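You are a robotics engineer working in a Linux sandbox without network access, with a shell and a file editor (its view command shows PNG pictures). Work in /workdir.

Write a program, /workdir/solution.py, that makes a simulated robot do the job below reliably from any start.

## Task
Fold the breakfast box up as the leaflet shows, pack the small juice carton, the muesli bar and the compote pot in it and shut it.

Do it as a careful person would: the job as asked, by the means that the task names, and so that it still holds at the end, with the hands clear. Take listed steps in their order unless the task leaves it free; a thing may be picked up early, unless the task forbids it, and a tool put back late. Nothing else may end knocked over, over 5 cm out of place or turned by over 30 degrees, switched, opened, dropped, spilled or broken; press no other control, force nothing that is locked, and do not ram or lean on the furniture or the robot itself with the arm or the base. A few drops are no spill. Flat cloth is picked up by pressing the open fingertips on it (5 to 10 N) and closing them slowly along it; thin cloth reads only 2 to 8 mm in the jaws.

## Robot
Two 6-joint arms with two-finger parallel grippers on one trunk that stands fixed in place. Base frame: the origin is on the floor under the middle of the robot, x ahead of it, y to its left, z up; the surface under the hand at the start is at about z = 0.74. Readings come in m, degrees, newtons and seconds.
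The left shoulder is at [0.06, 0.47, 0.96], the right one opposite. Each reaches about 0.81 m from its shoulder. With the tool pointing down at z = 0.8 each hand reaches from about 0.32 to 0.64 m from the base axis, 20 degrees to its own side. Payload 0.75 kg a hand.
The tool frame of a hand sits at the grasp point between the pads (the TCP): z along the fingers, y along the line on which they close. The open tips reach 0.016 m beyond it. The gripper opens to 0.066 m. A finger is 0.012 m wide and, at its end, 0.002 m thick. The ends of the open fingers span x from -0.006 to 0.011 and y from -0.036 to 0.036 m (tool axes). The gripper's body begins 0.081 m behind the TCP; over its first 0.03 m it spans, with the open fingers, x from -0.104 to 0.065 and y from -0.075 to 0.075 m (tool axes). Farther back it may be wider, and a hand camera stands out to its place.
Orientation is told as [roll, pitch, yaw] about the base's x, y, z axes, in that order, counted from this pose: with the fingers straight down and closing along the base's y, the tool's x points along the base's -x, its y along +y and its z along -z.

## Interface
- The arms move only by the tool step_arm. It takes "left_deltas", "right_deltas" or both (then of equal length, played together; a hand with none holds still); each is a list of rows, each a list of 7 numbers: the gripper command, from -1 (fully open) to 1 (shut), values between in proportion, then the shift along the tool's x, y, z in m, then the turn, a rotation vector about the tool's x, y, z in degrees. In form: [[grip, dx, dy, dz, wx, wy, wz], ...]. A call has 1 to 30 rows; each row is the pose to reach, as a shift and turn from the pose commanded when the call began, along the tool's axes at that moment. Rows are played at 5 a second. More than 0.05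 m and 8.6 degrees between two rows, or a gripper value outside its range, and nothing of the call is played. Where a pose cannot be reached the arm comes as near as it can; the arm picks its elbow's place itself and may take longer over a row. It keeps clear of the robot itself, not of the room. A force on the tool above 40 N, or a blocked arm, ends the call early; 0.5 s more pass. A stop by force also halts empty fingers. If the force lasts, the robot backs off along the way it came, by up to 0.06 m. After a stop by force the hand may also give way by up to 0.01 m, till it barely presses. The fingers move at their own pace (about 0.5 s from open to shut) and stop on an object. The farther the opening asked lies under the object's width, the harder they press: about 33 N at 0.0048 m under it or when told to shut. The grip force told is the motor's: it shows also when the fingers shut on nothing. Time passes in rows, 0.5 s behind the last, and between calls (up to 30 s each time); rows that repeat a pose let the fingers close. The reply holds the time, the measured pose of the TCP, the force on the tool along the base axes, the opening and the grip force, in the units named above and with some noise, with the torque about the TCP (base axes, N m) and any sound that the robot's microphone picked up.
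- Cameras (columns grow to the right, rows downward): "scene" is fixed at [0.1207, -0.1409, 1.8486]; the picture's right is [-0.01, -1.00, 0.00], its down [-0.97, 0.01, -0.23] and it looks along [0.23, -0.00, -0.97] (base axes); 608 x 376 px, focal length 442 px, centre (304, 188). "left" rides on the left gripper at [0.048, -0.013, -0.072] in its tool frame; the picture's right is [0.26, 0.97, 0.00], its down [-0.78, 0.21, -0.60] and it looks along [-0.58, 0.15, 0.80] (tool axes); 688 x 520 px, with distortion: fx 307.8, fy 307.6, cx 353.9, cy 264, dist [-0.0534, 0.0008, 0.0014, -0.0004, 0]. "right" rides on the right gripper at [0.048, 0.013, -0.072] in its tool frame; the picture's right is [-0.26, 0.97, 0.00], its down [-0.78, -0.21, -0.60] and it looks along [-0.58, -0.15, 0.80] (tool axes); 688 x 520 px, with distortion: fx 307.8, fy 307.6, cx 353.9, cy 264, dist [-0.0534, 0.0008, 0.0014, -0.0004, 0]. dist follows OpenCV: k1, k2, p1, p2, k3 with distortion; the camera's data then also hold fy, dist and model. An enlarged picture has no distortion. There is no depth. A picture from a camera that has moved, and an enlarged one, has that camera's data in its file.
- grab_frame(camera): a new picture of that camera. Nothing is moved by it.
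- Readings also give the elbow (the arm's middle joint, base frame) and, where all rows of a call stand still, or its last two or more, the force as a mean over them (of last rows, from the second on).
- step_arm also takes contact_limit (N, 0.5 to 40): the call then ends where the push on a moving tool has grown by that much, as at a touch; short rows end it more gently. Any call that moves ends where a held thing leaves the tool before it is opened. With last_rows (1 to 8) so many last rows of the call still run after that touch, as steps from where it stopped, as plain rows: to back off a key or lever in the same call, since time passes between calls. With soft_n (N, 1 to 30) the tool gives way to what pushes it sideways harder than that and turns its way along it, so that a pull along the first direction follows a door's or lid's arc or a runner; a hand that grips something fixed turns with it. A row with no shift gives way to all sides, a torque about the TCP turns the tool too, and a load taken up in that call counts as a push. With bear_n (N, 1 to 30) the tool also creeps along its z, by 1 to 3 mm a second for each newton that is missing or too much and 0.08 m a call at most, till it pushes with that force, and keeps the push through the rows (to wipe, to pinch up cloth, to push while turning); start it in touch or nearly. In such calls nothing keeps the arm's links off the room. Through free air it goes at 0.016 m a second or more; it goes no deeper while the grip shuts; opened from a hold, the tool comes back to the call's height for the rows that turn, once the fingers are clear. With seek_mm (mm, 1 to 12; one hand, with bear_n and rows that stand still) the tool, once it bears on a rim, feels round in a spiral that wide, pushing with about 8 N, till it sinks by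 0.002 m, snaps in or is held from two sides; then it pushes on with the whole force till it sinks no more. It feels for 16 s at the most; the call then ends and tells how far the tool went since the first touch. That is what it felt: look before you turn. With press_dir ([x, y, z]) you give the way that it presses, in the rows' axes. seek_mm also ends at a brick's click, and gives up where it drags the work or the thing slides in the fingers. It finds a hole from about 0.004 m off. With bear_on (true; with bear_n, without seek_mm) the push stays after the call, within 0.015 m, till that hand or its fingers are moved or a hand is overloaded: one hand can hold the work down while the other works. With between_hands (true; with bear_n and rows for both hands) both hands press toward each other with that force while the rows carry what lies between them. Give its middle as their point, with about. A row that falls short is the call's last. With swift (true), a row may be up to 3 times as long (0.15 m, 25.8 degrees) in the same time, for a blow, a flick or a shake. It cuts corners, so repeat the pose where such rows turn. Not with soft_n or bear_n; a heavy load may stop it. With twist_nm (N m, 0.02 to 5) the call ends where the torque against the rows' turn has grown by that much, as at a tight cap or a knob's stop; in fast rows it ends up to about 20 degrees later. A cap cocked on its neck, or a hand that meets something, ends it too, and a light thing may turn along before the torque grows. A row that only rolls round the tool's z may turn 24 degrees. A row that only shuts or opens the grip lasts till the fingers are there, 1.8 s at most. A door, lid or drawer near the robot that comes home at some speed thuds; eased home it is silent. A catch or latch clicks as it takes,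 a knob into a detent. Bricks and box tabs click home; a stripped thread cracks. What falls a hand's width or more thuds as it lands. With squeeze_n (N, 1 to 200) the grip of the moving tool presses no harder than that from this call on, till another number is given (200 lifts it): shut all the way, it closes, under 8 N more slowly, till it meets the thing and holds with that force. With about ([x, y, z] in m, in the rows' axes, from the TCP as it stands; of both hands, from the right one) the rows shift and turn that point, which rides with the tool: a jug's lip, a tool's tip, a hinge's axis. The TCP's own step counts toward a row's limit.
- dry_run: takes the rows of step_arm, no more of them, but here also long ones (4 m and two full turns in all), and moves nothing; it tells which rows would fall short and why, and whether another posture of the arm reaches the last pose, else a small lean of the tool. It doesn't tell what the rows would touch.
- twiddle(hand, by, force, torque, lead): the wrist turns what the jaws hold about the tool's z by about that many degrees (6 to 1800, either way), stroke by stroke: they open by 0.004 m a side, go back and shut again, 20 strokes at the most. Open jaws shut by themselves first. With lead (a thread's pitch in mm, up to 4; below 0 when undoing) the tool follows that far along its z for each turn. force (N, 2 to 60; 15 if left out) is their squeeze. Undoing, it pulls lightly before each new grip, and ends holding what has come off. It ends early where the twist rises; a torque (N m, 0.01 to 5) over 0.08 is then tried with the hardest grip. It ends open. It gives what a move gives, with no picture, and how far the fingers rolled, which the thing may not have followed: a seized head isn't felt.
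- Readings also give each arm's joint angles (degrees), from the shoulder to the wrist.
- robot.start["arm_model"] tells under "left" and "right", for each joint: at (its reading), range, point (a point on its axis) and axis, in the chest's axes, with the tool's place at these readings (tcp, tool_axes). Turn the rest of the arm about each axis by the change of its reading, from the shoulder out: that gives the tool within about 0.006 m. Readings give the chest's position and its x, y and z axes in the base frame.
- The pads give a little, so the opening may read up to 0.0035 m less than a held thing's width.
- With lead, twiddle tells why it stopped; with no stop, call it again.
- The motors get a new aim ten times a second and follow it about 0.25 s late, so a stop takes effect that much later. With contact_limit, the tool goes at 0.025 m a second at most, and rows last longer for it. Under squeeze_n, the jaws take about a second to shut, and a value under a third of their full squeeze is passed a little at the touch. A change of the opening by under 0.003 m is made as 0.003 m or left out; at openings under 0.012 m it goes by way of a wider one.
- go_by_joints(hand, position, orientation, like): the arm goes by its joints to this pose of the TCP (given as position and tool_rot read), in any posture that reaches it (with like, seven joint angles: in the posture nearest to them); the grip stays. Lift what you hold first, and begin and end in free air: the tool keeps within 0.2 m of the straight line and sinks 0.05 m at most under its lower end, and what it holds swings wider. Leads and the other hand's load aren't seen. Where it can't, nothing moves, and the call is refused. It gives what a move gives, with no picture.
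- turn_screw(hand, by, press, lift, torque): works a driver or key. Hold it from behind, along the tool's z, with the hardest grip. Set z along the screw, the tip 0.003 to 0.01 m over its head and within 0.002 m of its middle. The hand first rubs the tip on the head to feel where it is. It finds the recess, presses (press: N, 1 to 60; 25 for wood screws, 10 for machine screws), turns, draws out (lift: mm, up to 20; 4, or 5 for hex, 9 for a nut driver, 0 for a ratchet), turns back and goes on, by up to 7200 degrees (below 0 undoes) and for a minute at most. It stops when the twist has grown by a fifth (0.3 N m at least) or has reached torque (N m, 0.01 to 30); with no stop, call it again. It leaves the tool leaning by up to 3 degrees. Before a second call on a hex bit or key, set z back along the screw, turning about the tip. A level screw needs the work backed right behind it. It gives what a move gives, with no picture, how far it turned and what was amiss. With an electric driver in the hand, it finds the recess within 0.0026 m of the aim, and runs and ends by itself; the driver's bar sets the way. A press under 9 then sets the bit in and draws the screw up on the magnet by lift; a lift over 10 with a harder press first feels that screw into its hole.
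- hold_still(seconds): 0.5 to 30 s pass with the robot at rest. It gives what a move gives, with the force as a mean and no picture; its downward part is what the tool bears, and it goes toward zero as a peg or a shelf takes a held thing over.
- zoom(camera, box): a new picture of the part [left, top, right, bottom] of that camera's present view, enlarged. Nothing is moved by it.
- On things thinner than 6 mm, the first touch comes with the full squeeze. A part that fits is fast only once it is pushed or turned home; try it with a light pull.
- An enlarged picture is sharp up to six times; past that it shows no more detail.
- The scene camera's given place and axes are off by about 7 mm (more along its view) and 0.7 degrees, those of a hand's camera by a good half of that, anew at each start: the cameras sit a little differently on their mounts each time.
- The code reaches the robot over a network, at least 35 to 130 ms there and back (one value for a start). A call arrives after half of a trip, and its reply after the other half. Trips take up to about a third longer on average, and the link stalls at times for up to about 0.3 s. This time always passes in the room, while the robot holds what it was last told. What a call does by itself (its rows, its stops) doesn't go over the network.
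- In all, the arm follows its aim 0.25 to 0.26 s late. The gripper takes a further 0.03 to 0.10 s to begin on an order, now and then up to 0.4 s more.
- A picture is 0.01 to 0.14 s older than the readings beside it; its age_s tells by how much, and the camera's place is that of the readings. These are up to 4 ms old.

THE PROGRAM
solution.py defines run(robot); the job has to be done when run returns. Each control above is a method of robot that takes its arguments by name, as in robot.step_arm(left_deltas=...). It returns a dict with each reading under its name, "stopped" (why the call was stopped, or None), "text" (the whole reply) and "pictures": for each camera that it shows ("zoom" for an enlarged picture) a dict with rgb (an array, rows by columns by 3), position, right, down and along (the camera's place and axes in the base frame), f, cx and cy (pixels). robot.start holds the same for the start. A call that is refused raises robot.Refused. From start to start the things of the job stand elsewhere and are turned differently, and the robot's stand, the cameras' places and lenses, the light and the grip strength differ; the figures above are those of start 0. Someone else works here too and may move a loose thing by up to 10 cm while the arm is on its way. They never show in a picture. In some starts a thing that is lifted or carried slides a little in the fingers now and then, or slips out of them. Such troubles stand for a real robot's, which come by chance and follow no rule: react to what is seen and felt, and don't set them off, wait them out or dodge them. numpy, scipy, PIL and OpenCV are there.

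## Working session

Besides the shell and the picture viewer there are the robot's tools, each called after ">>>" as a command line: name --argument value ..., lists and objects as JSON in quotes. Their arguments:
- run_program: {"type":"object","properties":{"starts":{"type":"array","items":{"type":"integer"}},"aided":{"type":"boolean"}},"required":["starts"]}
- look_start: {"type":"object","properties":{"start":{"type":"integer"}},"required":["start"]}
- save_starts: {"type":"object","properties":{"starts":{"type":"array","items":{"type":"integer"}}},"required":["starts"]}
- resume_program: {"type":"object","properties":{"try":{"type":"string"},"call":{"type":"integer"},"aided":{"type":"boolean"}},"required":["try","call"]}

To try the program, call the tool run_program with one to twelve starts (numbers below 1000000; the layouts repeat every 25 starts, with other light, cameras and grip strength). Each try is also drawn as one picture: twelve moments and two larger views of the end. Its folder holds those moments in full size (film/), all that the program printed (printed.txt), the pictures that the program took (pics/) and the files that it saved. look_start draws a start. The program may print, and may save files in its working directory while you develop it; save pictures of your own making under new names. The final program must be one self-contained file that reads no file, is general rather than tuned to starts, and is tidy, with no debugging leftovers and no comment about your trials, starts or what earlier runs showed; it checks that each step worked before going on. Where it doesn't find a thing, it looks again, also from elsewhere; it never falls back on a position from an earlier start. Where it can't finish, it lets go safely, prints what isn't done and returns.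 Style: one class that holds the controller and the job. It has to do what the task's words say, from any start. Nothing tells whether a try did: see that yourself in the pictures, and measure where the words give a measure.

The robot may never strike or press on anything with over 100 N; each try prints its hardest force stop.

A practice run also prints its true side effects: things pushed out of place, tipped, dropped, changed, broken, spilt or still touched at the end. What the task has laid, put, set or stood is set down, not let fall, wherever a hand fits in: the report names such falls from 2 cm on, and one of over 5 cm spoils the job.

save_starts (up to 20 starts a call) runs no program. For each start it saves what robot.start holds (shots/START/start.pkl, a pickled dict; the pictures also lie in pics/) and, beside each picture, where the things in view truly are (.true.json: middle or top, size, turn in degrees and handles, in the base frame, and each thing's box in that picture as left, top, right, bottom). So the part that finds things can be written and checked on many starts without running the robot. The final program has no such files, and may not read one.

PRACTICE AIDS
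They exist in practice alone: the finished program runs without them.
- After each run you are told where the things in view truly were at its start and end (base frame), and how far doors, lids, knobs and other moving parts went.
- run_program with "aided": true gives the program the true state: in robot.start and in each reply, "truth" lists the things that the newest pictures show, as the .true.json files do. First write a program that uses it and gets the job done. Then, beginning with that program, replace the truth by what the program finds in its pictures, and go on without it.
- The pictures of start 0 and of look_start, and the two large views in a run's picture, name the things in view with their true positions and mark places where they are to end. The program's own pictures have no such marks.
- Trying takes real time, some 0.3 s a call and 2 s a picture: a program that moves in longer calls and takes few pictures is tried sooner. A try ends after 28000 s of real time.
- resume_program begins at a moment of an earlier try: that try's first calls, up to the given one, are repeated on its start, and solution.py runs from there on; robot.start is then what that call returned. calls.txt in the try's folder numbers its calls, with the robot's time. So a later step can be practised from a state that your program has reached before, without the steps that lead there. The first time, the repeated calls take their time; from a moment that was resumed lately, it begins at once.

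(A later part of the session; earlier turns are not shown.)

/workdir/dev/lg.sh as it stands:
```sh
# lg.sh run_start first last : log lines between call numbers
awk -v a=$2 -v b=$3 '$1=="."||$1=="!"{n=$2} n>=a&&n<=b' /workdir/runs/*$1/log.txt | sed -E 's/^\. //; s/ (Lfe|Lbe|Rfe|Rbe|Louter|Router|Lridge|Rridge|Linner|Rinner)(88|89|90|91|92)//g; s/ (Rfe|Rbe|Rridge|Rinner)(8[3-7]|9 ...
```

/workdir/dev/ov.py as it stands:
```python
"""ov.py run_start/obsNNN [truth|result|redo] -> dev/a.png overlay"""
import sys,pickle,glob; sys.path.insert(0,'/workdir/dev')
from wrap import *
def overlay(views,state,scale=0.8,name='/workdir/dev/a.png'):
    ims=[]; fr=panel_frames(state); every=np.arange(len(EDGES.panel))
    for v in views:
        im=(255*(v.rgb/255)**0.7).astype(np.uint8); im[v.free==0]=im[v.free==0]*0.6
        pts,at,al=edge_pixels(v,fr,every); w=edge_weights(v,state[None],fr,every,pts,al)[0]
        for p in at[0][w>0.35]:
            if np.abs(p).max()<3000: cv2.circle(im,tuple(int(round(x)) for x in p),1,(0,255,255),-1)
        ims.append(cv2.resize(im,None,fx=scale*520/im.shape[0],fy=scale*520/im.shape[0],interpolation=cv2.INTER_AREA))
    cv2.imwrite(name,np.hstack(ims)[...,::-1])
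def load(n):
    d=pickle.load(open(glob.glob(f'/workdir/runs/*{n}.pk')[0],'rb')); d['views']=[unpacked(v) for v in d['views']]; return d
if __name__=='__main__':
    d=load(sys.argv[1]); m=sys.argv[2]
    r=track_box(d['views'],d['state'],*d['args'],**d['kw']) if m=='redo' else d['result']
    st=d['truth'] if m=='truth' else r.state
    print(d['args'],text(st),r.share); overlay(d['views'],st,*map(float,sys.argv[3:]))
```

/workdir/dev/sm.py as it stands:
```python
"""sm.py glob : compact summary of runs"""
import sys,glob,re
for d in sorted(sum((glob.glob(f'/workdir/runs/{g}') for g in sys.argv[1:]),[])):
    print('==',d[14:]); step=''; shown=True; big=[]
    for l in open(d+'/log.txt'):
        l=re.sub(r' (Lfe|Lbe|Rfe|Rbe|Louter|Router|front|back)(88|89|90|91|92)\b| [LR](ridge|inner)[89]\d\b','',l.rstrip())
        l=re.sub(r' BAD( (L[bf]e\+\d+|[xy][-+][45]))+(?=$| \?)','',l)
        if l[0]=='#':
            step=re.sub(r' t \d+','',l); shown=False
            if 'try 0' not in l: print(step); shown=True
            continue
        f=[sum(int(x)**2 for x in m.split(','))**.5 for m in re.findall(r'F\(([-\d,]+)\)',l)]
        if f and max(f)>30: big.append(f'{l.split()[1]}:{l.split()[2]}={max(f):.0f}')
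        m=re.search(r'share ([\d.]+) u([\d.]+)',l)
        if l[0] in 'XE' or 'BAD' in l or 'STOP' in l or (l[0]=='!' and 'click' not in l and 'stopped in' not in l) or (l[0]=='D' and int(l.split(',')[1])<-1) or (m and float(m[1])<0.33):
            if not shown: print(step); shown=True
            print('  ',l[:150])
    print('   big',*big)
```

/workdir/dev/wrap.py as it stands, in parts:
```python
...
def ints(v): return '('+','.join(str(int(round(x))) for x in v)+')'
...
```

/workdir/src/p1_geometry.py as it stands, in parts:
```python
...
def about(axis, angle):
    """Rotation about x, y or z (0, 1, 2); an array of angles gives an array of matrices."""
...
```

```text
truly, at the start (base frame, m): breakfast box middle [0.32, 0.07, 0.741], turned -69.0 degrees; small juice carton middle [0.461, -0.308, 0.756], turned 28.0 degrees; breakfast box inside top [0.324, 0.072, 0.742], turned -69.0 degrees; muesli bar middle [0.457, 0.353, 0.749], turned -63.0 degrees; compote pot middle [0.523, -0.175, 0.757], turned 175.0 degrees; breakfast box right inner wall middle [0.39, -0.114, 0.741], turned to 0.0 degrees (shut 90.0, open 0.0); breakfast box right wall top middle [0.379, -0.085, 0.741], turned to 0.0 degrees (shut 90.0, open 0.0); breakfast box right outer wall middle [0.368, -0.056, 0.741], turned to 0.0 degrees (shut 90.0, open 0.0); breakfast box right front ear middle [0.285, -0.081, 0.741], turned to -0.0 degrees (shut 90.0, open 0.0); breakfast box right back ear middle [0.446, -0.02, 0.741], turned to 0.0 degrees (shut 90.0, open 0.0); breakfast box right lid wing middle [0.527, 0.021, 0.741], turned to 0.0 degrees (shut 90.0, open 0.0); breakfast box left outer wall middle [0.272, 0.197, 0.741], turned to 0.0 degrees (shut 90.0, open 0.0); breakfast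 box left wall top middle [0.261, 0.226, 0.741], turned to 0.0 degrees (shut 90.0, open 0.0); breakfast box left back ear middle [0.355, 0.222, 0.741], turned to 0.0 degrees (shut 90.0, open 0.0); breakfast box front wall middle [0.239, 0.039, 0.741], turned to 0.0 degrees (shut 90.0, open 0.0); breakfast box left inner wall middle [0.25, 0.255, 0.741], turned to 0.0 degrees (shut 90.0, open 0.0)
truly, at the end (base frame, m): breakfast box right wall top middle [0.354, -0.12, 0.799], turned to 95.1 degrees (shut 90.0, open 0.0); breakfast box right outer wall middle [0.354, -0.122, 0.77], turned to 89.6 degrees (shut 90.0, open 0.0); breakfast box right inner wall middle [0.354, -0.117, 0.77], turned to 84.3 degrees (shut 90.0, open 0.0); breakfast box right lid wing middle [0.352, -0.114, 0.775], turned to 90.2 degrees (shut 90.0, open 0.0); breakfast box left wall top middle [0.357, 0.087, 0.799], turned to 87.8 degrees (shut 90.0, open 0.0); breakfast box left outer wall middle [0.357, 0.09, 0.77], turned to 89.6 degrees (shut 90.0, open 0.0)
truly, parts that move: breakfast box right inner wall turns from 90 (shut) to 0 (open) degrees: 0 at the start, 0 to 107.4 on the way, 84.3 at the end; breakfast box right wall top turns from 90 (shut) to 0 (open) degrees: 0 at the start, 0 to 100.2 on the way, 95.1 at the end; breakfast box right outer wall turns from 90 (shut) to 0 (open) degrees: 0 at the start, 0 to 90.5 on the way, 89.6 at the end; breakfast box right front ear turns from 90 (shut) to 0 (open) degrees: -0 at the start, -32.4 to 165.8 on the way, 89.5 at the end; breakfast box right back ear turns from 90 (shut) to 0 (open) degrees: 0 at the start, -29.3 to 164.7 on the way, 89.5 at the end; breakfast box right lid wing turns from 90 (shut) to 0 (open)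 degrees: 0 at the start, 0 to 172 on the way, 90.2 at the end; breakfast box left outer wall turns from 90 (shut) to 0 (open) degrees: 0 at the start, 0 to 90.9 on the way, 89.6 at the end; breakfast box left wall top turns from 90 (shut) to 0 (open) degrees: 0 at the start, 0 to 103.3 on the way, 87.8 at the end
The box is folded, packed and shut.

start 49: the program ran to its end; ended at 994 s after 608 calls; force stops 0; side effects: none; picture: runs/078_start49/film.png
truly, at the start (base frame, m): breakfast box middle [0.285, 0.024, 0.741], turned -125.0 degrees; small juice carton middle [0.486, -0.401, 0.756], turned 34.0 degrees; breakfast box inside top [0.289, 0.022, 0.742], turned -125.0 degrees; muesli bar middle [0.385, 0.25, 0.75], turned -44.0 degrees; compote pot middle [0.589, -0.289, 0.757], turned 12.0 degrees; breakfast box left outer wall middle [0.363, 0.135, 0.741], turned to -0.0 degrees (shut 90.0, open 0.0); breakfast box left back ear middle [0.43, 0.081, 0.741], turned to 0.0 degrees (shut 90.0, open 0.0); breakfast box left wall top middle [0.381, 0.16, 0.741], turned to -0.0 degrees (shut 90.0, open 0.0); breakfast box back wall middle [0.357, -0.026, 0.741], turned to -0.0 degrees (shut 90.0, open 0.0); breakfast box left front ear middle [0.289, 0.179, 0.741], turned to -0.0 degrees (shut 90.0, open 0.0); breakfast box left inner wall middle [0.399, 0.185, 0.741], turned to -0.0 degrees (shut 90.0, open 0.0); breakfast box front wall middle [0.214, 0.074, 0.741], turned to 0.0 degrees (shut 90.0, open 0.0); breakfast box right lid wing middle [0.361, -0.175, 0.741], turned to 0.0 degrees (shut 90.0, open 0.0); breakfast box left lid wing middle [0.498, 0.021, 0.741], turned to 0.0 degrees (shut 90.0, open 0.0); breakfast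 box lid middle [0.428, -0.076, 0.741], turned to -0.0 degrees (shut 90.0, open 0.0); breakfast box right back ear middle [0.282, -0.131, 0.741], turned to 0.0 degrees (shut 90.0, open 0.0)
truly, at the end (base frame, m): breakfast box right wall top middle [0.368, -0.129, 0.799], turned to 95.4 degrees (shut 90.0, open 0.0); breakfast box right outer wall middle [0.368, -0.131, 0.77], turned to 89.6 degrees (shut 90.0, open 0.0); breakfast box right inner wall middle [0.368, -0.126, 0.77], turned to 84.4 degrees (shut 90.0, open 0.0); breakfast box right lid wing middle [0.367, -0.122, 0.775], turned to 90.4 degrees (shut 90.0, open 0.0); breakfast box left wall top middle [0.362, 0.079, 0.799], turned to 89.9 degrees (shut 90.0, open 0.0)
truly, parts that move: breakfast box left outer wall turns from 90 (shut) to 0 (open) degrees: -0 at the start, -0 to 90.8 on the way, 89.6 at the end; breakfast box left back ear turns from 90 (shut) to 0 (open) degrees: 0 at the start, -13.9 to 158.6 on the way, 89.5 at the end; breakfast box left wall top turns from 90 (shut) to 0 (open) degrees: -0 at the start, -0 to 102.6 on the way, 89.9 at the end; breakfast box back wall turns from 90 (shut) to 0 (open) degrees: -0 at the start, -0 to 146.1 on the way, 91.1 at the end; breakfast box left front ear turns from 90 (shut) to 0 (open) degrees: -0 at the start, -15.1 to 157.7 on the way, 89.5 at the end; breakfast box left inner wall turns from 90 (shut) to 0 (open) degrees: -0 at the start, -0 to 108.1 on the way, 89.9 at the end; breakfast box front wall turns from 90 (shut) to 0 (open) degrees: 0 at the start, 0 to 146.8 on the way, 89.3 at the end; breakfast box right lid wing turns from 90 (shut) to 0 (open) degrees: 0 at the start, 0 to 172 on the way, 90.4 at the end
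The box is folded, packed and shut.

start 54: the program ran to its end; ended at 890 s after 524 calls; force stops 0; side effects: none; picture: runs/078_start54/film.png
truly, at the start (base frame, m): breakfast box middle [0.335, 0.022, 0.741], turned -89.0 degrees; small juice carton middle [0.486, -0.244, 0.756], turned 17.0 degrees; breakfast box inside top [0.339, 0.023, 0.742], turned -89.0 degrees; muesli bar middle [0.469, 0.465, 0.749], turned 146.0 degrees; compote pot middle [0.57, -0.087, 0.759], turned -17.0 degrees; breakfast box right outer wall middle [0.337, -0.112, 0.741], turned to 0.0 degrees (shut 90.0, open 0.0); breakfast box right wall top middle [0.337, -0.144, 0.741], turned to -0.0 degrees (shut 90.0, open 0.0); breakfast box right inner wall middle [0.338, -0.175, 0.741], turned to -0.0 degrees (shut 90.0, open 0.0); breakfast box right front ear middle [0.251, -0.108, 0.741], turned to 0.0 degrees (shut 90.0, open 0.0); breakfast box right back ear middle [0.423, -0.105, 0.741], turned to 0.0 degrees (shut 90.0, open 0.0); breakfast box left wall top middle [0.332, 0.189, 0.741], turned to -0.0 degrees (shut 90.0, open 0.0); breakfast box left inner wall middle [0.332, 0.22, 0.741], turned to -0.0 degrees (shut 90.0, open 0.0); breakfast box left outer wall middle [0.333, 0.157, 0.741], turned to -0.0 degrees (shut 90.0, open 0.0); breakfast box left back ear middle [0.419, 0.153, 0.741], turned to -0.0 degrees (shut 90.0, open 0.0); breakfast box front wall middle [0.248, 0.021, 0.741], turned to -0.0 degrees (shut 90.0, open 0.0); breakfast box left front ear middle [0.247, 0.15, 0.741], turned to -0.0 degrees (shut 90.0, open 0.0)
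truly, at the end (base frame, m): breakfast box right wall top middle [0.356, -0.128, 0.799], turned to 95.0 degrees (shut 90.0, open 0.0); breakfast box right outer wall middle [0.356, -0.13, 0.77], turned to 89.6 degrees (shut 90.0, open 0.0); breakfast box right inner wall middle [0.356, -0.125, 0.77], turned to 85.0 degrees (shut 90.0, open 0.0); breakfast box right lid wing middle [0.355, -0.121, 0.775], turned to 90.6 degrees (shut 90.0, open 0.0); breakfast box left wall top middle [0.351, 0.08, 0.799], turned to 88.8 degrees (shut 90.0, open 0.0)
truly, parts that move: breakfast box right outer wall turns from 90 (shut) to 0 (open) degrees: 0 at the start, 0 to 90.5 on the way, 89.6 at the end; breakfast box right wall top turns from 90 (shut) to 0 (open) degrees: -0 at the start, -0 to 102.8 on the way, 95 at the end; breakfast box right inner wall turns from 90 (shut) to 0 (open) degrees: -0 at the start, -0 to 108 on the way, 85 at the end; breakfast box right front ear turns from 90 (shut) to 0 (open) degrees: 0 at the start, -30.7 to 165.6 on the way, 89.5 at the end; breakfast box right back ear turns from 90 (shut) to 0 (open) degrees: 0 at the start, -29.5 to 168.7 on the way, 89.5 at the end; breakfast box left wall top turns from 90 (shut) to 0 (open) degrees: -0 at the start, -0 to 103.4 on the way, 88.8 at the end; breakfast box left inner wall turns from 90 (shut) to 0 (open) degrees: -0 at the start, -0 to 106.1 on the way, 91 at the end; breakfast box left outer wall turns from 90 (shut) to 0 (open) degrees: -0 at the start, -0 to 90.7 on the way, 89.6 at the end
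The box is folded, packed and shut.

start 56: the program ran to its end; ended at 896 s after 568 calls; force stops 2, the hardest at 44 N; side effects: none; picture: runs/078_start56/film.png
truly, at the start (base frame, m): breakfast box middle [0.354, -0.154, 0.741], turned -63.0 degrees; small juice carton middle [0.335, -0.385, 0.756], turned 165.0 degrees; breakfast box inside top [0.358, -0.152, 0.742], turned -63.0 degrees; muesli bar middle [0.554, 0.323, 0.749], turned -81.0 degrees; compote pot middle [0.743, -0.316, 0.757], turned 107.0 degrees; breakfast box left back ear middle [0.373, 0.0, 0.741], turned to 0.0 degrees (shut 90.0, open 0.0); breakfast box left wall top middle [0.28, -0.005, 0.741], turned to 0.0 degrees (shut 90.0, open 0.0); breakfast box left inner wall middle [0.266, 0.023, 0.741], turned to 0.0 degrees (shut 90.0, open 0.0); breakfast box left outer wall middle [0.294, -0.033, 0.741], turned to 0.0 degrees (shut 90.0, open 0.0); breakfast box left lid wing middle [0.458, 0.031, 0.741], turned to 0.0 degrees (shut 90.0, open 0.0); breakfast box left front ear middle [0.22, -0.077, 0.741], turned to -0.0 degrees (shut 90.0, open 0.0); breakfast box back wall middle [0.433, -0.115, 0.741], turned to -0.0 degrees (shut 90.0, open 0.0); breakfast box right inner wall middle [0.442, -0.33, 0.741], turned to 0.0 degrees (shut 90.0, open 0.0); breakfast box right wall top middle [0.429, -0.303, 0.741], turned to 0.0 degrees (shut 90.0, open 0.0); breakfast box right outer wall middle [0.415, -0.275, 0.741], turned to 0.0 degrees (shut 90.0, open 0.0); breakfast box right front ear middle [0.335, -0.308, 0.741], turned to -0.0 degrees (shut 90.0, open 0.0)
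truly, at the end (base frame, m): breakfast box middle [0.367, -0.423, 0.762], turned -3.0 degrees; small juice carton middle [0.341, -0.455, 0.775], turned 177.0 degrees; breakfast box inside top [0.367, -0.419, 0.763], turned -3.0 degrees; muesli bar middle [0.335, -0.393, 0.765], turned 179.0 degrees; compote pot middle [0.464, -0.456, 0.757], turned 61.0 degrees; breakfast box front wall middle [0.359, -0.481, 0.79], turned to 89.9 degrees (shut 90.0, open 0.0); breakfast box right wall top middle [0.457, -0.427, 0.839], turned to 89.6 degrees (shut 90.0, open 0.0); breakfast box right front ear middle [0.461, -0.459, 0.809], turned to 89.5 degrees (shut 90.0, open 0.0); breakfast box right inner wall middle [0.46, -0.427, 0.811], turned to 90.6 degrees (shut 90.0, open 0.0); breakfast box lid middle [0.35, -0.331, 0.866], turned to -33.3 degrees (shut 90.0, open 0.0); breakfast box right outer wall middle [0.465, -0.427, 0.812], turned to 89.6 degrees (shut 90.0, open 0.0); breakfast box back wall middle [0.364, -0.364, 0.79], turned to 89.7 degrees (shut 90.0, open 0.0); breakfast box right lid wing middle [0.438, -0.352, 0.897], turned to 101.8 degrees (shut 90.0, open 0.0); breakfast box right back ear middle [0.464, -0.394, 0.809], turned to 89.5 degrees (shut 90.0, open 0.0); breakfast box left wall top middle [0.254, -0.418, 0.798], turned to 87.5 degrees (shut 90.0, open 0.0); breakfast box left inner wall middle [0.262, -0.418, 0.771], turned to 92.2 degrees (shut 90.0, open 0.0)
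truly, parts that move: breakfast box left back ear turns from 90 (shut) to 0 (open) degrees: 0 at the start, -17.9 to 161.7 on the way, 89.5 at the end; breakfast box left wall top turns from 90 (shut) to 0 (open) degrees: 0 at the start, 0 to 103.1 on the way, 87.5 at the end; breakfast box left inner wall turns from 90 (shut) to 0 (open) degrees: 0 at the start, 0 to 103.8 on the way, 92.2 at the end; breakfast box left outer wall turns from 90 (shut) to 0 (open) degrees: 0 at the start, 0 to 90.9 on the way, 89.6 at the end; breakfast box left lid wing turns from 90 (shut) to 0 (open) degrees: 0 at the start, 0 to 172 on the way, 102.8 at the end; breakfast box left front ear turns from 90 (shut) to 0 (open) degrees: -0 at the start, -16.7 to 158.7 on the way, 89.5 at the end; breakfast box back wall turns from 90 (shut) to 0 (open) degrees: -0 at the start, -0 to 148.9 on the way, 89.7 at the end; breakfast box right inner wall turns from 90 (shut) to 0 (open) degrees: 0 at the start, 0 to 107.6 on the way, 90.6 at the end

start 59: the program ran to its end; ended at 282 s after 228 calls; force stops 4, the hardest at 40 N; side effects: none; picture: runs/078_start59/film.png
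truly, at the start (base frame, m): breakfast box middle [0.387, -0.212, 0.741], turned -123.0 degrees; small juice carton middle [0.415, -0.454, 0.758], turned 42.0 degrees; breakfast box inside top [0.39, -0.214, 0.742], turned -123.0 degrees; muesli bar middle [0.445, 0.283, 0.749], turned 50.0 degrees; compote pot middle [0.567, -0.319, 0.759], turned -83.0 degrees; breakfast box right back ear middle [0.388, -0.367, 0.741], turned to 0.0 degrees (shut 90.0, open 0.0); breakfast box right lid wing middle [0.469, -0.408, 0.741], turned to -0.0 degrees (shut 90.0, open 0.0); breakfast box right inner wall middle [0.279, -0.377, 0.741], turned to 0.0 degrees (shut 90.0, open 0.0); breakfast box right wall top middle [0.296, -0.351, 0.741], turned to 0.0 degrees (shut 90.0, open 0.0); breakfast box right outer wall middle [0.313, -0.325, 0.741], turned to 0.0 degrees (shut 90.0, open 0.0); breakfast box back wall middle [0.46, -0.26, 0.741], turned to -0.0 degrees (shut 90.0, open 0.0); breakfast box lid middle [0.532, -0.307, 0.741], turned to 0.0 degrees (shut 90.0, open 0.0); breakfast box right front ear middle [0.244, -0.273, 0.741], turned to -0.0 degrees (shut 90.0, open 0.0); breakfast box tuck flap middle [0.602, -0.352, 0.741], turned to 0.0 degrees (shut 90.0, open 0.0); breakfast box left front ear middle [0.385, -0.057, 0.741], turned to -0.0 degrees (shut 90.0, open 0.0); breakfast box front wall middle [0.313, -0.164, 0.741], turned to 0.0 degrees (shut 90.0, open 0.0)
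truly, at the end (base frame, m): breakfast box middle [0.391, -0.217, 0.741], turned -124.0 degrees; small juice carton middle [0.334, -0.517, 0.756], turned 0.0 degrees; breakfast box inside top [0.394, -0.22, 0.742], turned -124.0 degrees; muesli bar middle [0.335, 0.458, 0.749], turned 1.0 degrees; compote pot middle [0.462, -0.516, 0.757], turned -99.0 degrees; breakfast box right inner wall middle [0.281, -0.381, 0.741], turned to -0.0 degrees (shut 90.0, open 0.0); breakfast box right wall top middle [0.298, -0.356, 0.741], turned to -0.0 degrees (shut 90.0, open 0.0); breakfast box right back ear middle [0.39, -0.373, 0.741], turned to 0.0 degrees (shut 90.0, open 0.0); breakfast box right outer wall middle [0.316, -0.33, 0.741], turned to 0.0 degrees (shut 90.0, open 0.0); breakfast box left inner wall middle [0.501, -0.054, 0.741], turned to 0.0 degrees (shut 90.0, open 0.0); breakfast box left wall top middle [0.483, -0.079, 0.741], turned to -0.0 degrees (shut 90.0, open 0.0); breakfast box left outer wall middle [0.466, -0.105, 0.741], turned to 0.0 degrees (shut 90.0, open 0.0); breakfast box left front ear middle [0.391, -0.062, 0.741], turned to 0.0 degrees (shut 90.0, open 0.0); breakfast box right lid wing middle [0.471, -0.414, 0.741], turned to 0.0 degrees (shut 90.0, open 0.0); breakfast box right front ear middle [0.248, -0.277, 0.741], turned to 0.0 degrees (shut 90.0, open 0.0); breakfast box left back ear middle [0.534, -0.158, 0.741], turned to 0.0 degrees (shut 90.0, open 0.0)
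truly, parts that move: breakfast box right back ear turns from 90 (shut) to 0 (open) degrees: 0 at the start, 0 to 0 on the way, 0 at the end; breakfast box right lid wing turns from 90 (shut) to 0 (open) degrees: -0 at the start, -0 to -0 on the way, 0 at the end; breakfast box right inner wall turns from 90 (shut) to 0 (open) degrees: 0 at the start, 0 to 0 on the way, -0 at the end; breakfast box right wall top turns from 90 (shut) to 0 (open) degrees: 0 at the start, 0 to 0 on the way, -0 at the end; breakfast box right outer wall turns from 90 (shut) to 0 (open) degrees: 0 at the start, 0 to 0 on the way, 0 at the end; breakfast box back wall turns from 90 (shut) to 0 (open) degrees: -0 at the start, -0 to -0 on the way, 0 at the end; breakfast box lid turns from 90 (shut) to 0 (open) degrees: 0 at the start, 0 to 0 on the way, -0 at the end; breakfast box right front ear turns from 90 (shut) to 0 (open) degrees: -0 at the start, -0 to -0 on the way, 0 at the end

start 60: the program ran to its end; ended at 925 s after 553 calls; force stops 0; side effects: none; picture: runs/078_start60/film.png
truly, at the start (base frame, m): breakfast box middle [0.277, 0.073, 0.741], turned -76.0 degrees; small juice carton middle [0.581, -0.082, 0.756], turned -20.0 degrees; breakfast box inside top [0.281, 0.074, 0.742], turned -76.0 degrees; muesli bar middle [0.334, 0.384, 0.749], turned -160.0 degrees; compote pot middle [0.579, -0.272, 0.757], turned -10.0 degrees; breakfast box right wall top middle [0.317, -0.088, 0.741], turned to 0.0 degrees (shut 90.0, open 0.0); breakfast box right inner wall middle [0.325, -0.118, 0.741], turned to 0.0 degrees (shut 90.0, open 0.0); breakfast box right outer wall middle [0.309, -0.058, 0.741], turned to 0.0 degrees (shut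 90.0, open 0.0); breakfast box right back ear middle [0.391, -0.032, 0.741], turned to 0.0 degrees (shut 90.0, open 0.0); breakfast box right front ear middle [0.225, -0.073, 0.741], turned to -0.0 degrees (shut 90.0, open 0.0); breakfast box left back ear middle [0.329, 0.219, 0.741], turned to 0.0 degrees (shut 90.0, open 0.0); breakfast box right lid wing middle [0.476, 0.0, 0.741], turned to 0.0 degrees (shut 90.0, open 0.0); breakfast box left lid wing middle [0.419, 0.231, 0.741], turned to 0.0 degrees (shut 90.0, open 0.0); breakfast box back wall middle [0.362, 0.094, 0.741], turned to -0.0 degrees (shut 90.0, open 0.0); breakfast box left outer wall middle [0.244, 0.204, 0.741], turned to 0.0 degrees (shut 90.0, open 0.0); breakfast box left wall top middle [0.237, 0.234, 0.741], turned to 0.0 degrees (shut 90.0, open 0.0)
truly, at the end (base frame, m): breakfast box right wall top middle [0.351, -0.13, 0.799], turned to 93.0 degrees (shut 90.0, open 0.0); breakfast box right outer wall middle [0.351, -0.132, 0.77], turned to 89.6 degrees (shut 90.0, open 0.0); breakfast box right inner wall middle [0.351, -0.128, 0.77], turned to 87.2 degrees (shut 90.0, open 0.0); breakfast box right lid wing middle [0.35, -0.124, 0.775], turned to 89.3 degrees (shut 90.0, open 0.0); breakfast box left wall top middle [0.35, 0.078, 0.799], turned to 89.1 degrees (shut 90.0, open 0.0)
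truly, parts that move: breakfast box right wall top turns from 90 (shut) to 0 (open) degrees: 0 at the start, 0 to 103 on the way, 93 at the end; breakfast box right inner wall turns from 90 (shut) to 0 (open) degrees: 0 at the start, 0 to 107.3 on the way, 87.2 at the end; breakfast box right outer wall turns from 90 (shut) to 0 (open) degrees: 0 at the start, 0 to 90.5 on the way, 89.6 at the end; breakfast box right back ear turns from 90 (shut) to 0 (open) degrees: 0 at the start, -27.9 to 163.8 on the way, 89.5 at the end; breakfast box right front ear turns from 90 (shut) to 0 (open) degrees: -0 at the start, -30.6 to 160.1 on the way, 89.5 at the end; breakfast box left back ear turns from 90 (shut) to 0 (open) degrees: 0 at the start, -16.5 to 162 on the way, 89.5 at the end; breakfast box right lid wing turns from 90 (shut) to 0 (open) degrees: 0 at the start, 0 to 172 on the way, 89.3 at the end; breakfast box left lid wing turns from 90 (shut) to 0 (open) degrees: 0 at the start, -0.6 to 172 on the way, 90 at the end
The box is folded, packed and shut.
```

```bash
cd /workdir && cp dev/final.py dev/final_078.py && python dev/sm.py '078*' | grep -v '^   O' | cut -c1-170 | head -90
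```

```text
== 078_start28
#3 clear_goods  try 0 call 58
   X RuntimeError the pot is not where it was seen ['clear_goods:1197', 'pick_up:1141']
   END 4 clear_goods  (294,-183,-82)  t 141 real 263
   big
== 078_start39
#21 shut  try 0 call 510
   END 22 shut  (351,-28,-89) lid89 tuck89 Lbe87 Lwing93 Rwing92 t 901 real 2421
   big
== 078_start42
#4 align_blank  try 1 call 170
#5 fold_wall back try 0 call 186
#21 shut  try 0 call 565
   END 22 shut  (353,-17,-90) lid91 tuck86 Lwing91 Rbe87 Rwing91 t 993 real 2658
   big 269:fold_wall:38=33
== 078_start44
#4 align_blank  try 0 call 137
#15 bend_flaps  try 0 call 359
#17 pack bar try 0 call 412
#18 pack juice try 0 call 441
#19 pack pot try 0 call 469
#20 square_wings  try 0 call 498
#21 shut  try 0 call 512
   END 22 shut  (359,-18,-90) lid91 tuck89 Lwing90 Rbe87 Rwing90 t 912 real 2453
   big
== 078_start45
#3 clear_goods  try 0 call 58
   X RuntimeError a pose is beyond the right arm's joints ['clear_goods:1197', 'park:1182', 'let_go:905']
   END 4 clear_goods  (349,-121,-57)  t 123 real 237
   big
== 078_start46
#5 fold_wall back try 0 call 149
#21 shut  try 0 call 519
   END 22 shut  (353,-23,-89) lid87 tuck86 Lwing89 Rwing91 t 922 real 2539
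   big
== 078_start47
#21 shut  try 0 call 516
   END 22 shut  (355,-16,-91) lid89 tuck86 Lwing92 Rwing90 t 884 real 2402
   big
== 078_start49
#3 clear_goods  try 0 call 83
   . 99 pick_up:26STOP L(-336,-213,262)e(0,0,0)F(1,-1,-2)w66/0 R(228,410,65)e(0,0,0)F(3,-2,-1)w24/0
   X RuntimeError stopped in row 3 (right hand): the held thing left the tool; the commanded pose is now the measured  ['clear_goods:1197', 'pick_up:1153
#3 clear_goods  try 1 call 106
   . 125 park:14STOP L(-376,-277,192)e(0,0,0)F(-2,3,1)w66/0 R(344,333,65)e(0,0,0)F(1,-2,-1)w27/0
   X RuntimeError stopped in row 9 (right hand): the held thing left the tool; the commanded pose is now the measured  ['clear_goods:1197', 'park:1178', 
#3 clear_goods  try 2 call 136
#12 fold_ear right front try 0 call 373
#17 pack bar try 0 call 460
#18 pack juice try 0 call 488
#19 pack pot try 0 call 518
#20 square_wings  try 0 call 546
#21 shut  try 0 call 561
   END 22 shut  (365,-25,-88) lid91 tuck89 Lbe87 Lwing95 Rwing90 t 994 real 2647
   big
== 078_start54
#21 shut  try 0 call 482
   END 22 shut  (353,-24,-88) lid87 tuck85 Lwing92 Rwing91 t 890 real 2447
   big
== 078_start56
#18 pack juice try 1 call 477
   X RuntimeError the box does not look as it should ['pack:1213', 'observe:1096']
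#18 pack juice try 2 call 516
   . 530 settle:9STOP L(-316,-1,249)e(0,0,0)F(1,0,1)w63/0 R(439,-3,21)e(0,0,0)F(0,-1,4)w66/0
   X RuntimeError stopped in row 1 (right hand): the force on the tool passed its limit at 40 N (the readings are from ['pack:1212', 'pick_up:1148', 'set
#18 pack juice try 3 call 536
   . 558 settle:9STOP L(-509,-89,191)e(0,0,0)F(-2,3,-1)w66/0 R(440,-2,21)e(0,0,0)F(0,-2,3)w66/0
   X RuntimeError stopped in row 1 (right hand): the force on the tool passed its limit at 44 N (the readings are from ['pack:1212', 'pick_up:1148', 'set
   END 19 pack juice (367,-423,-3) lid-33 tuck62 Lwing103 Rwing102 t 896 real 2433
   big 529:settle:9=30 556:settle:9=32 557:settle:9=37
== 078_start59
#4 align_blank  try 0 call 147
   . 157 pin:5STOP L(-200,9,3)e(0,0,0)F(0,4,2)w0.0/20 R(134,27,11)e(0,0,0)F(-1,-2,6)w0.0/0
   X RuntimeError stopped in row 3 (right hand): the force on the tool passed its limit at 40 N (the readings are from ['align_blank:1274', 'pin:1289', '
#4 align_blank  try 1 call 167
   . 178 pin:3STOP L(-199,11,4)e(0,0,0)F(0,2,3)w0.0/20 R(135,29,13)e(0,0,0)F(-2,1,0)w0.0/0
   X RuntimeError stopped in row 3 (right hand): the force on the tool passed its limit at 40 N (the readings are from ['align_blank:1274', 'pin:1287', '
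#4 align_blank  try 2 call 188
   . 197 pin:3STOP L(-199,11,4)e(0,0,0)F(4,20,1)w0.0/21 R(134,28,13)e(0,0,0)F(-3,0,1)w0.0/0 y-216
   X RuntimeError stopped in row 3 (right hand): the force on the tool passed its limit at 40 N (the readings are from ['align_blank:1274', 'pin:1287', '
#4 align_blank  try 3 call 207
   . 218 pin:3STOP L(-199,11,4)e(0,0,0)F(4,20,0)w0.0/20 R(136,29,14)e(0,0,0)F(-1,-2,1)w10/0
   X RuntimeError stopped in row 3 (right hand): the force on the tool passed its limit at 40 N (the readings are from ['align_blank:1274', 'pin:1287', '
   END 5 align_blank  (391,-217,-124)  t 282 real 612
   big
== 078_start60
#21 shut  try 0 call 512
   END 22 shut  (351,-26,-90) lid87 tuck86 Lfe87 Lwing90 Rwing89 t 924 real 2487
   big 118:pick_up:26=30
```

```bash
cd /workdir && sh dev/lg.sh 078_start28 80 92 | cut -c1-130; echo; sh dev/lg.sh 078_start45 70 84 | cut -c1-130; echo; sh dev/lg.sh 078_start56 455 506 | cut -c1-150; echo; sh dev/lg.sh 078_start59 147 158 | cut -c1-130
```

```text
80 let_go:4 R(302,113,98)e(0,0,0)F(0,0,-6)w66/0
A 7 right pot 0.95 (632,-338) ('err', '(6,-7)', '', 0.74, 0)
A 8 right pot 0.19 (682,-388) ('err', '(8,12)', '', 0.74, 0)
X RuntimeError the pot is not where it was seen ['clear_goods:1197', 'pick_up:1141']
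87 let_go:1 L(-666,80,189)e(0,1,1)F(2,7,2)w66/0
88 let_go:2grip L(-666,80,189)e(0,1,1)F(0,7,2)w66/0
89 let_go:4 L(-666,80,259)e(0,-1,1)F(1,2,-5)w66/0
90 withdraw:8 L(-666,79,285)e(0,0,0)F(1,2,-6)w66/0
91 let_go:1 R(209,306,67)e(0,0,0)F(2,-22,-1)w66/0
92 let_go:2grip R(209,306,68)e(0,0,0)F(2,-22,-1)w66/0

70 settle:9 R(273,-6,47)e(0,-1,-1)F(-4,-11,1)w66/0
71 pick_up:20 R(274,-2,18)e(0,2,0)F(1,3,3)w66/0
72 settle:9 R(273,-4,17)e(-1,1,-1)F(2,8,-2)w66/0
73 pick_up:22grip R(273,-5,16)e(-1,0,-2)F(3,8,0)w44/8
75 pick_up:26 R(273,-6,16)e(-1,-1,-2)F(1,1,-2)w44/8
76 pick_up:26 R(273,-6,26)e(-1,-1,-2)F(2,6,-8)w44/8
77 pick_up:26 R(272,-7,61)e(-1,-3,-3)F(-1,0,-8)w44/8
78 park:14 R(270,-206,62)e(-1,0,-2)F(5,8,-6)w44/8
79 park:15 R(268,-207,24)e(-2,-1,-2)F(2,2,2)w44/8
80 settle:9 R(269,-208,24)e(-2,-2,-1)F(-1,-2,-9)w44/8
81 settle:9 R(271,-205,26)e(0,1,1)F(-1,-1,-9)w44/8
82 park:17 R(273,-204,20)e(3,2,2)F(0,2,3)w44/8
83 let_go:1 R(275,-202,21)e(2,1,1)F(-3,-2,-7)w44/8
84 let_go:2grip R(277,-202,22)e(3,2,2)F(-1,-1,-6)w66/0
X RuntimeError a pose is beyond the right arm's joints ['clear_goods:1197', 'park:1182', 'let_go:905']

456 pick_up:18 R(440,-31,48)e(0,-1,0)F(-1,2,5)w66/0
457 pick_up:20 R(441,-32,18)e(0,-2,0)F(0,4,4)w66/0
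458 pick_up:22grip R(440,-33,16)e(0,-3,-2)F(0,3,6)w45/8
460 pick_up:26 R(441,-33,17)e(0,-3,-1)F(0,-1,-10)w45/8
461 pick_up:26 R(441,-32,28)e(0,-2,0)F(0,-2,-10)w45/8
462 pick_up:26 R(442,-31,64)e(1,-1,0)F(0,-1,-10)w45/8
O 43 (357,-19,-91) front90 back90 lid-35 tuck63 Lwing103 Rwing101 share 0.51 u0.4 err (2,0,1)
466 pack:7 R(441,-33,100)e(0,-1,0)F(1,0,-9)w45/8
467 pack:8 R(250,-31,103)e(0,-1,-2)F(6,-8,-2)w45/8
468 pack:9 R(-29,-15,94)e(2,0,-1)F(21,-14,-2)w45/8
A 44 right juice 0.50 (-5,3) ('err', '(-344,-5)', -90, 0.807, 15)
470 pack:11 R(-26,-21,35)e(0,1,0)F(-3,2,3)w45/8
471 pack:12 R(-27,-23,28)e(0,-1,3)F(12,-8,7)w45/8
472 pack:13grip R(-27,-23,28)e(-1,-1,3)F(-7,3,0)w54/0
473 pack:15 R(-25,-17,93)e(1,0,-2)F(-1,0,-6)w54/0
474 pack:16 R(-27,-32,113)e(0,-2,-2)F(-23,14,-2)w54/0
A 45 right juice 0.50 (332,3) ('err', '(4,-3)', -2, 0.742, 0)
476 pack:18 R(229,-29,114)e(-1,1,-1)F(-6,9,-2)w54/0
#18 pack juice try 1 call 477 t 777
A 46 right juice 0.92 (332,4) ('err', '(4,-2)', 0, 0.742, 0)
A 47 right juice 0.82 (332,6) ('err', '(4,0)', -1, 0.742, 0)
D right pick_up clear (7,5,5)
484 pick_up:18 R(-16,-31,47)e(2,-1,-1)F(8,-6,2)w66/0
485 settle:9 R(-17,-30,47)e(1,-1,-1)F(10,-6,3)w66/0
486 pick_up:20 R(-29,-25,19)e(-1,0,1)F(10,-6,4)w66/1
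487 pick_up:22grip R(-32,-26,19)e(-3,-1,1)F(9,-6,2)w49/8 x363
489 pick_up:26 R(-32,-26,19)e(-3,-1,1)F(-3,1,-3)w49/8
490 pick_up:26 R(-29,-26,24)e(-1,-1,-4)F(-13,8,-11)w49/8
491 pick_up:26 R(-26,-27,57)e(3,-2,-7)F(-1,1,-10)w49/8 y-20
O 48 (364,-22,-91) front89 back90 lid-35 tuck64 Lwing103 Rwing101 share 0.14 u0.3 err (-12,9,1) BAD x-12 y+9
O 49 (364,-22,-91) front89 back90 lid-36 tuck64 Lwing103 Rwing101 share 0.16 u0.3 err (20,39,-1) BAD x+20 y+39
O 50 (364,-22,-91) front89 back90 lid-36 tuck64 Lwing103 Rwing101 share 0.14 u0.3 err (18,38,1) BAD x+18 y+38
O 51 (364,-22,-91) front89 back90 lid-36 tuck63 Lwing103 Rwing101 share 0.23 u0.5 err (21,36,2) BAD x+21 y+36
X RuntimeError the box does not look as it should ['pack:1213', 'observe:1096']
503 let_go:1 L(-250,0,201)e(0,0,1)F(1,-2,4)w46/0
504 let_go:2grip L(-250,0,200)e(0,0,0)F(-1,3,2)w63/0
505 let_go:4 L(-315,0,223)e(0,0,-1)F(1,-1,-6)w63/0
506 withdraw:8 L(-315,-1,248)e(0,-1,0)F(1,1,-7)w63/0

147 let_go:4 L(-534,-409,86)e(-1,3,2)F(-1,-1,-7)w66/0
#4 align_blank  try 0 call 147 t 195
O 19 (384,-213,-123)  share 0.49 u0.4 err (0,1,0)
151 pin:2 L(-196,7,48)e(4,-3,3)F(-4,-19,3)
152 pin:3 L(-199,10,15)e(1,0,4)F(-3,-17,4)
153 settle:9 L(-199,10,11)e(1,0,0)F(-1,-6,4)
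154 pin:5 L(-200,9,3)e(0,-1,-2)F(-3,-15,14)
155 pin:2 R(135,32,47)e(0,2,1)F(-3,7,-6)
156 pin:3 R(135,29,12)e(0,-1,0)F(2,-4,5)
! 157 stopped in row 3 (right hand): the force on the tool passed its limit at 40 N (the readings are from after the stop); the co
157 pin:5STOP L(-200,9,3)e(0,0,0)F(0,4,2) R(134,27,11)e(0,0,0)F(-1,-2,6)
X RuntimeError stopped in row 3 (right hand): the force on the tool passed its limit at 40 N (the readings are from ['align_blank:
158 let_go:1 R(134,28,12)e(-1,1,1)F(0,0,-2)
```

```bash
cd /workdir/dev && cat > ps.py <<'E'
import pickle,glob,re,sys
from wrap import *
for d in sorted(glob.glob(f'../runs/{sys.argv[1]}')):
    out=[]; box=None
    for f in sorted(glob.glob(d+'/obs*.pk')+glob.glob(d+'/art*.pk'),key=lambda f:f[-6:])[25:]:
        o=pickle.load(open(f,'rb'))
        if 'obs' in f[-10:]: box,est=o['truth'],o['result'].state; continue
        span=o['args'][1][0]-o['args'][0][0]; r=o['result']; T=o['truth']
        if span<0.07: out.append(f"{o['name']} off{ints(r.place*1000)}{r.score:.2f}")
        elif span<0.13:
            t=(np.array(T['centre'][:2])*1000-box[:2])@about(2,box[2])[:2,:2]; e=(r.place*1000-est[:2])@about(2,est[2])[:2,:2]
            out.append(f"T{ints(t)}{(T['yaw']-box[2]+90)%180-90:.0f} E{ints(e)}{r.score:.2f} |")
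    print(d[-2:],*out)
E
python ps.py '078*'; cat av.py | head -20; python av.py 076_start31/art010
```

```text
28
39 bar off(6,0)0.80 T(-33,30)0 E(-29,28)0.87 | juice off(2,0)0.69 T(-32,-24)1 E(-31,-23)0.80 | pot off(2,0)0.80 T(50,6)85 E(51,6)0.93 |
42 bar off(0,0)0.77 T(-31,30)1 E(-30,30)0.86 | juice off(2,0)0.58 T(-31,-23)1 E(-30,-22)0.42 | pot off(2,0)0.80 T(53,6)-47 E(53,8)0.94 |
44 bar off(0,2)0.75 T(-31,31)1 E(-32,28)0.88 | juice off(3,0)0.66 T(-31,-25)-1 E(-30,-27)0.54 | pot off(-3,0)0.86 T(53,6)-40 E(55,6)0.93 |
45
46 bar off(2,-1)0.74 T(-32,32)-1 E(-32,32)0.86 | juice off(5,-1)0.59 T(-30,-24)0 E(-28,-24)0.46 | pot off(2,0)0.84 T(51,5)56 E(53,8)0.93 |
47 bar off(0,2)0.76 T(-32,34)-1 E(-31,31)0.89 | juice off(-1,0)0.55 T(-29,-26)-1 E(-29,-23)0.79 | pot off(0,0)0.84 T(58,5)-39 E(57,6)0.93 |
49 bar off(3,0)0.81 T(-33,30)1 E(-31,29)0.89 | juice off(3,-1)0.51 T(-30,-23)-1 E(-31,-22)0.87 | pot off(0,-1)0.81 T(53,5)-8 E(54,5)0.94 |
54 bar off(0,0)0.74 T(-33,31)1 E(-32,31)0.89 | juice off(2,-1)0.51 T(-31,-25)0 E(-31,-23)0.85 | pot off(0,0)0.82 T(54,5)-61 E(54,6)0.92 |
56 bar off(-3,2)0.78 T(-31,33)0 E(-32,31)0.90 | juice off(-5,3)0.50 T(-23,-27)0 E(-22,-26)0.50 |
59
60 bar off(0,2)0.75 T(-34,31)1 E(-34,30)0.86 | juice off(0,-1)0.57 T(-34,-25)0 E(-34,-25)0.78 | pot off(2,0)0.84 T(54,6)-32 E(54,7)0.94 |
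"""av.py run/artNNN ... -> picture + tint"""
from ov import *
ims=[]
for n in sys.argv[1:]:
    d=pickle.load(open(glob.glob(f'/workdir/runs/*{n}.pk')[0],'rb')); v=unpacked(d['view']); r=find_article(v,d['name'],*d['args']); print(n,d['name'],round(r.score,2),r.place.round(3),d['truth']['centre'])
    im=(255*(v.rgb/255)**0.7).astype(np.uint8); t=(tint(v,d['name'])*255).astype(np.uint8)[...,None].repeat(3,2); t[v.free==0]=60
    ims.append(cv2.resize(np.vstack([im,t]),(500,740),interpolation=cv2.INTER_AREA))
cv2.imwrite('/workdir/dev/a.png',np.hstack(ims)[...,::-1])
076_start31/art010 pot 0.26 [ 0.74  -0.321] [0.743, -0.317, 0.757]
```

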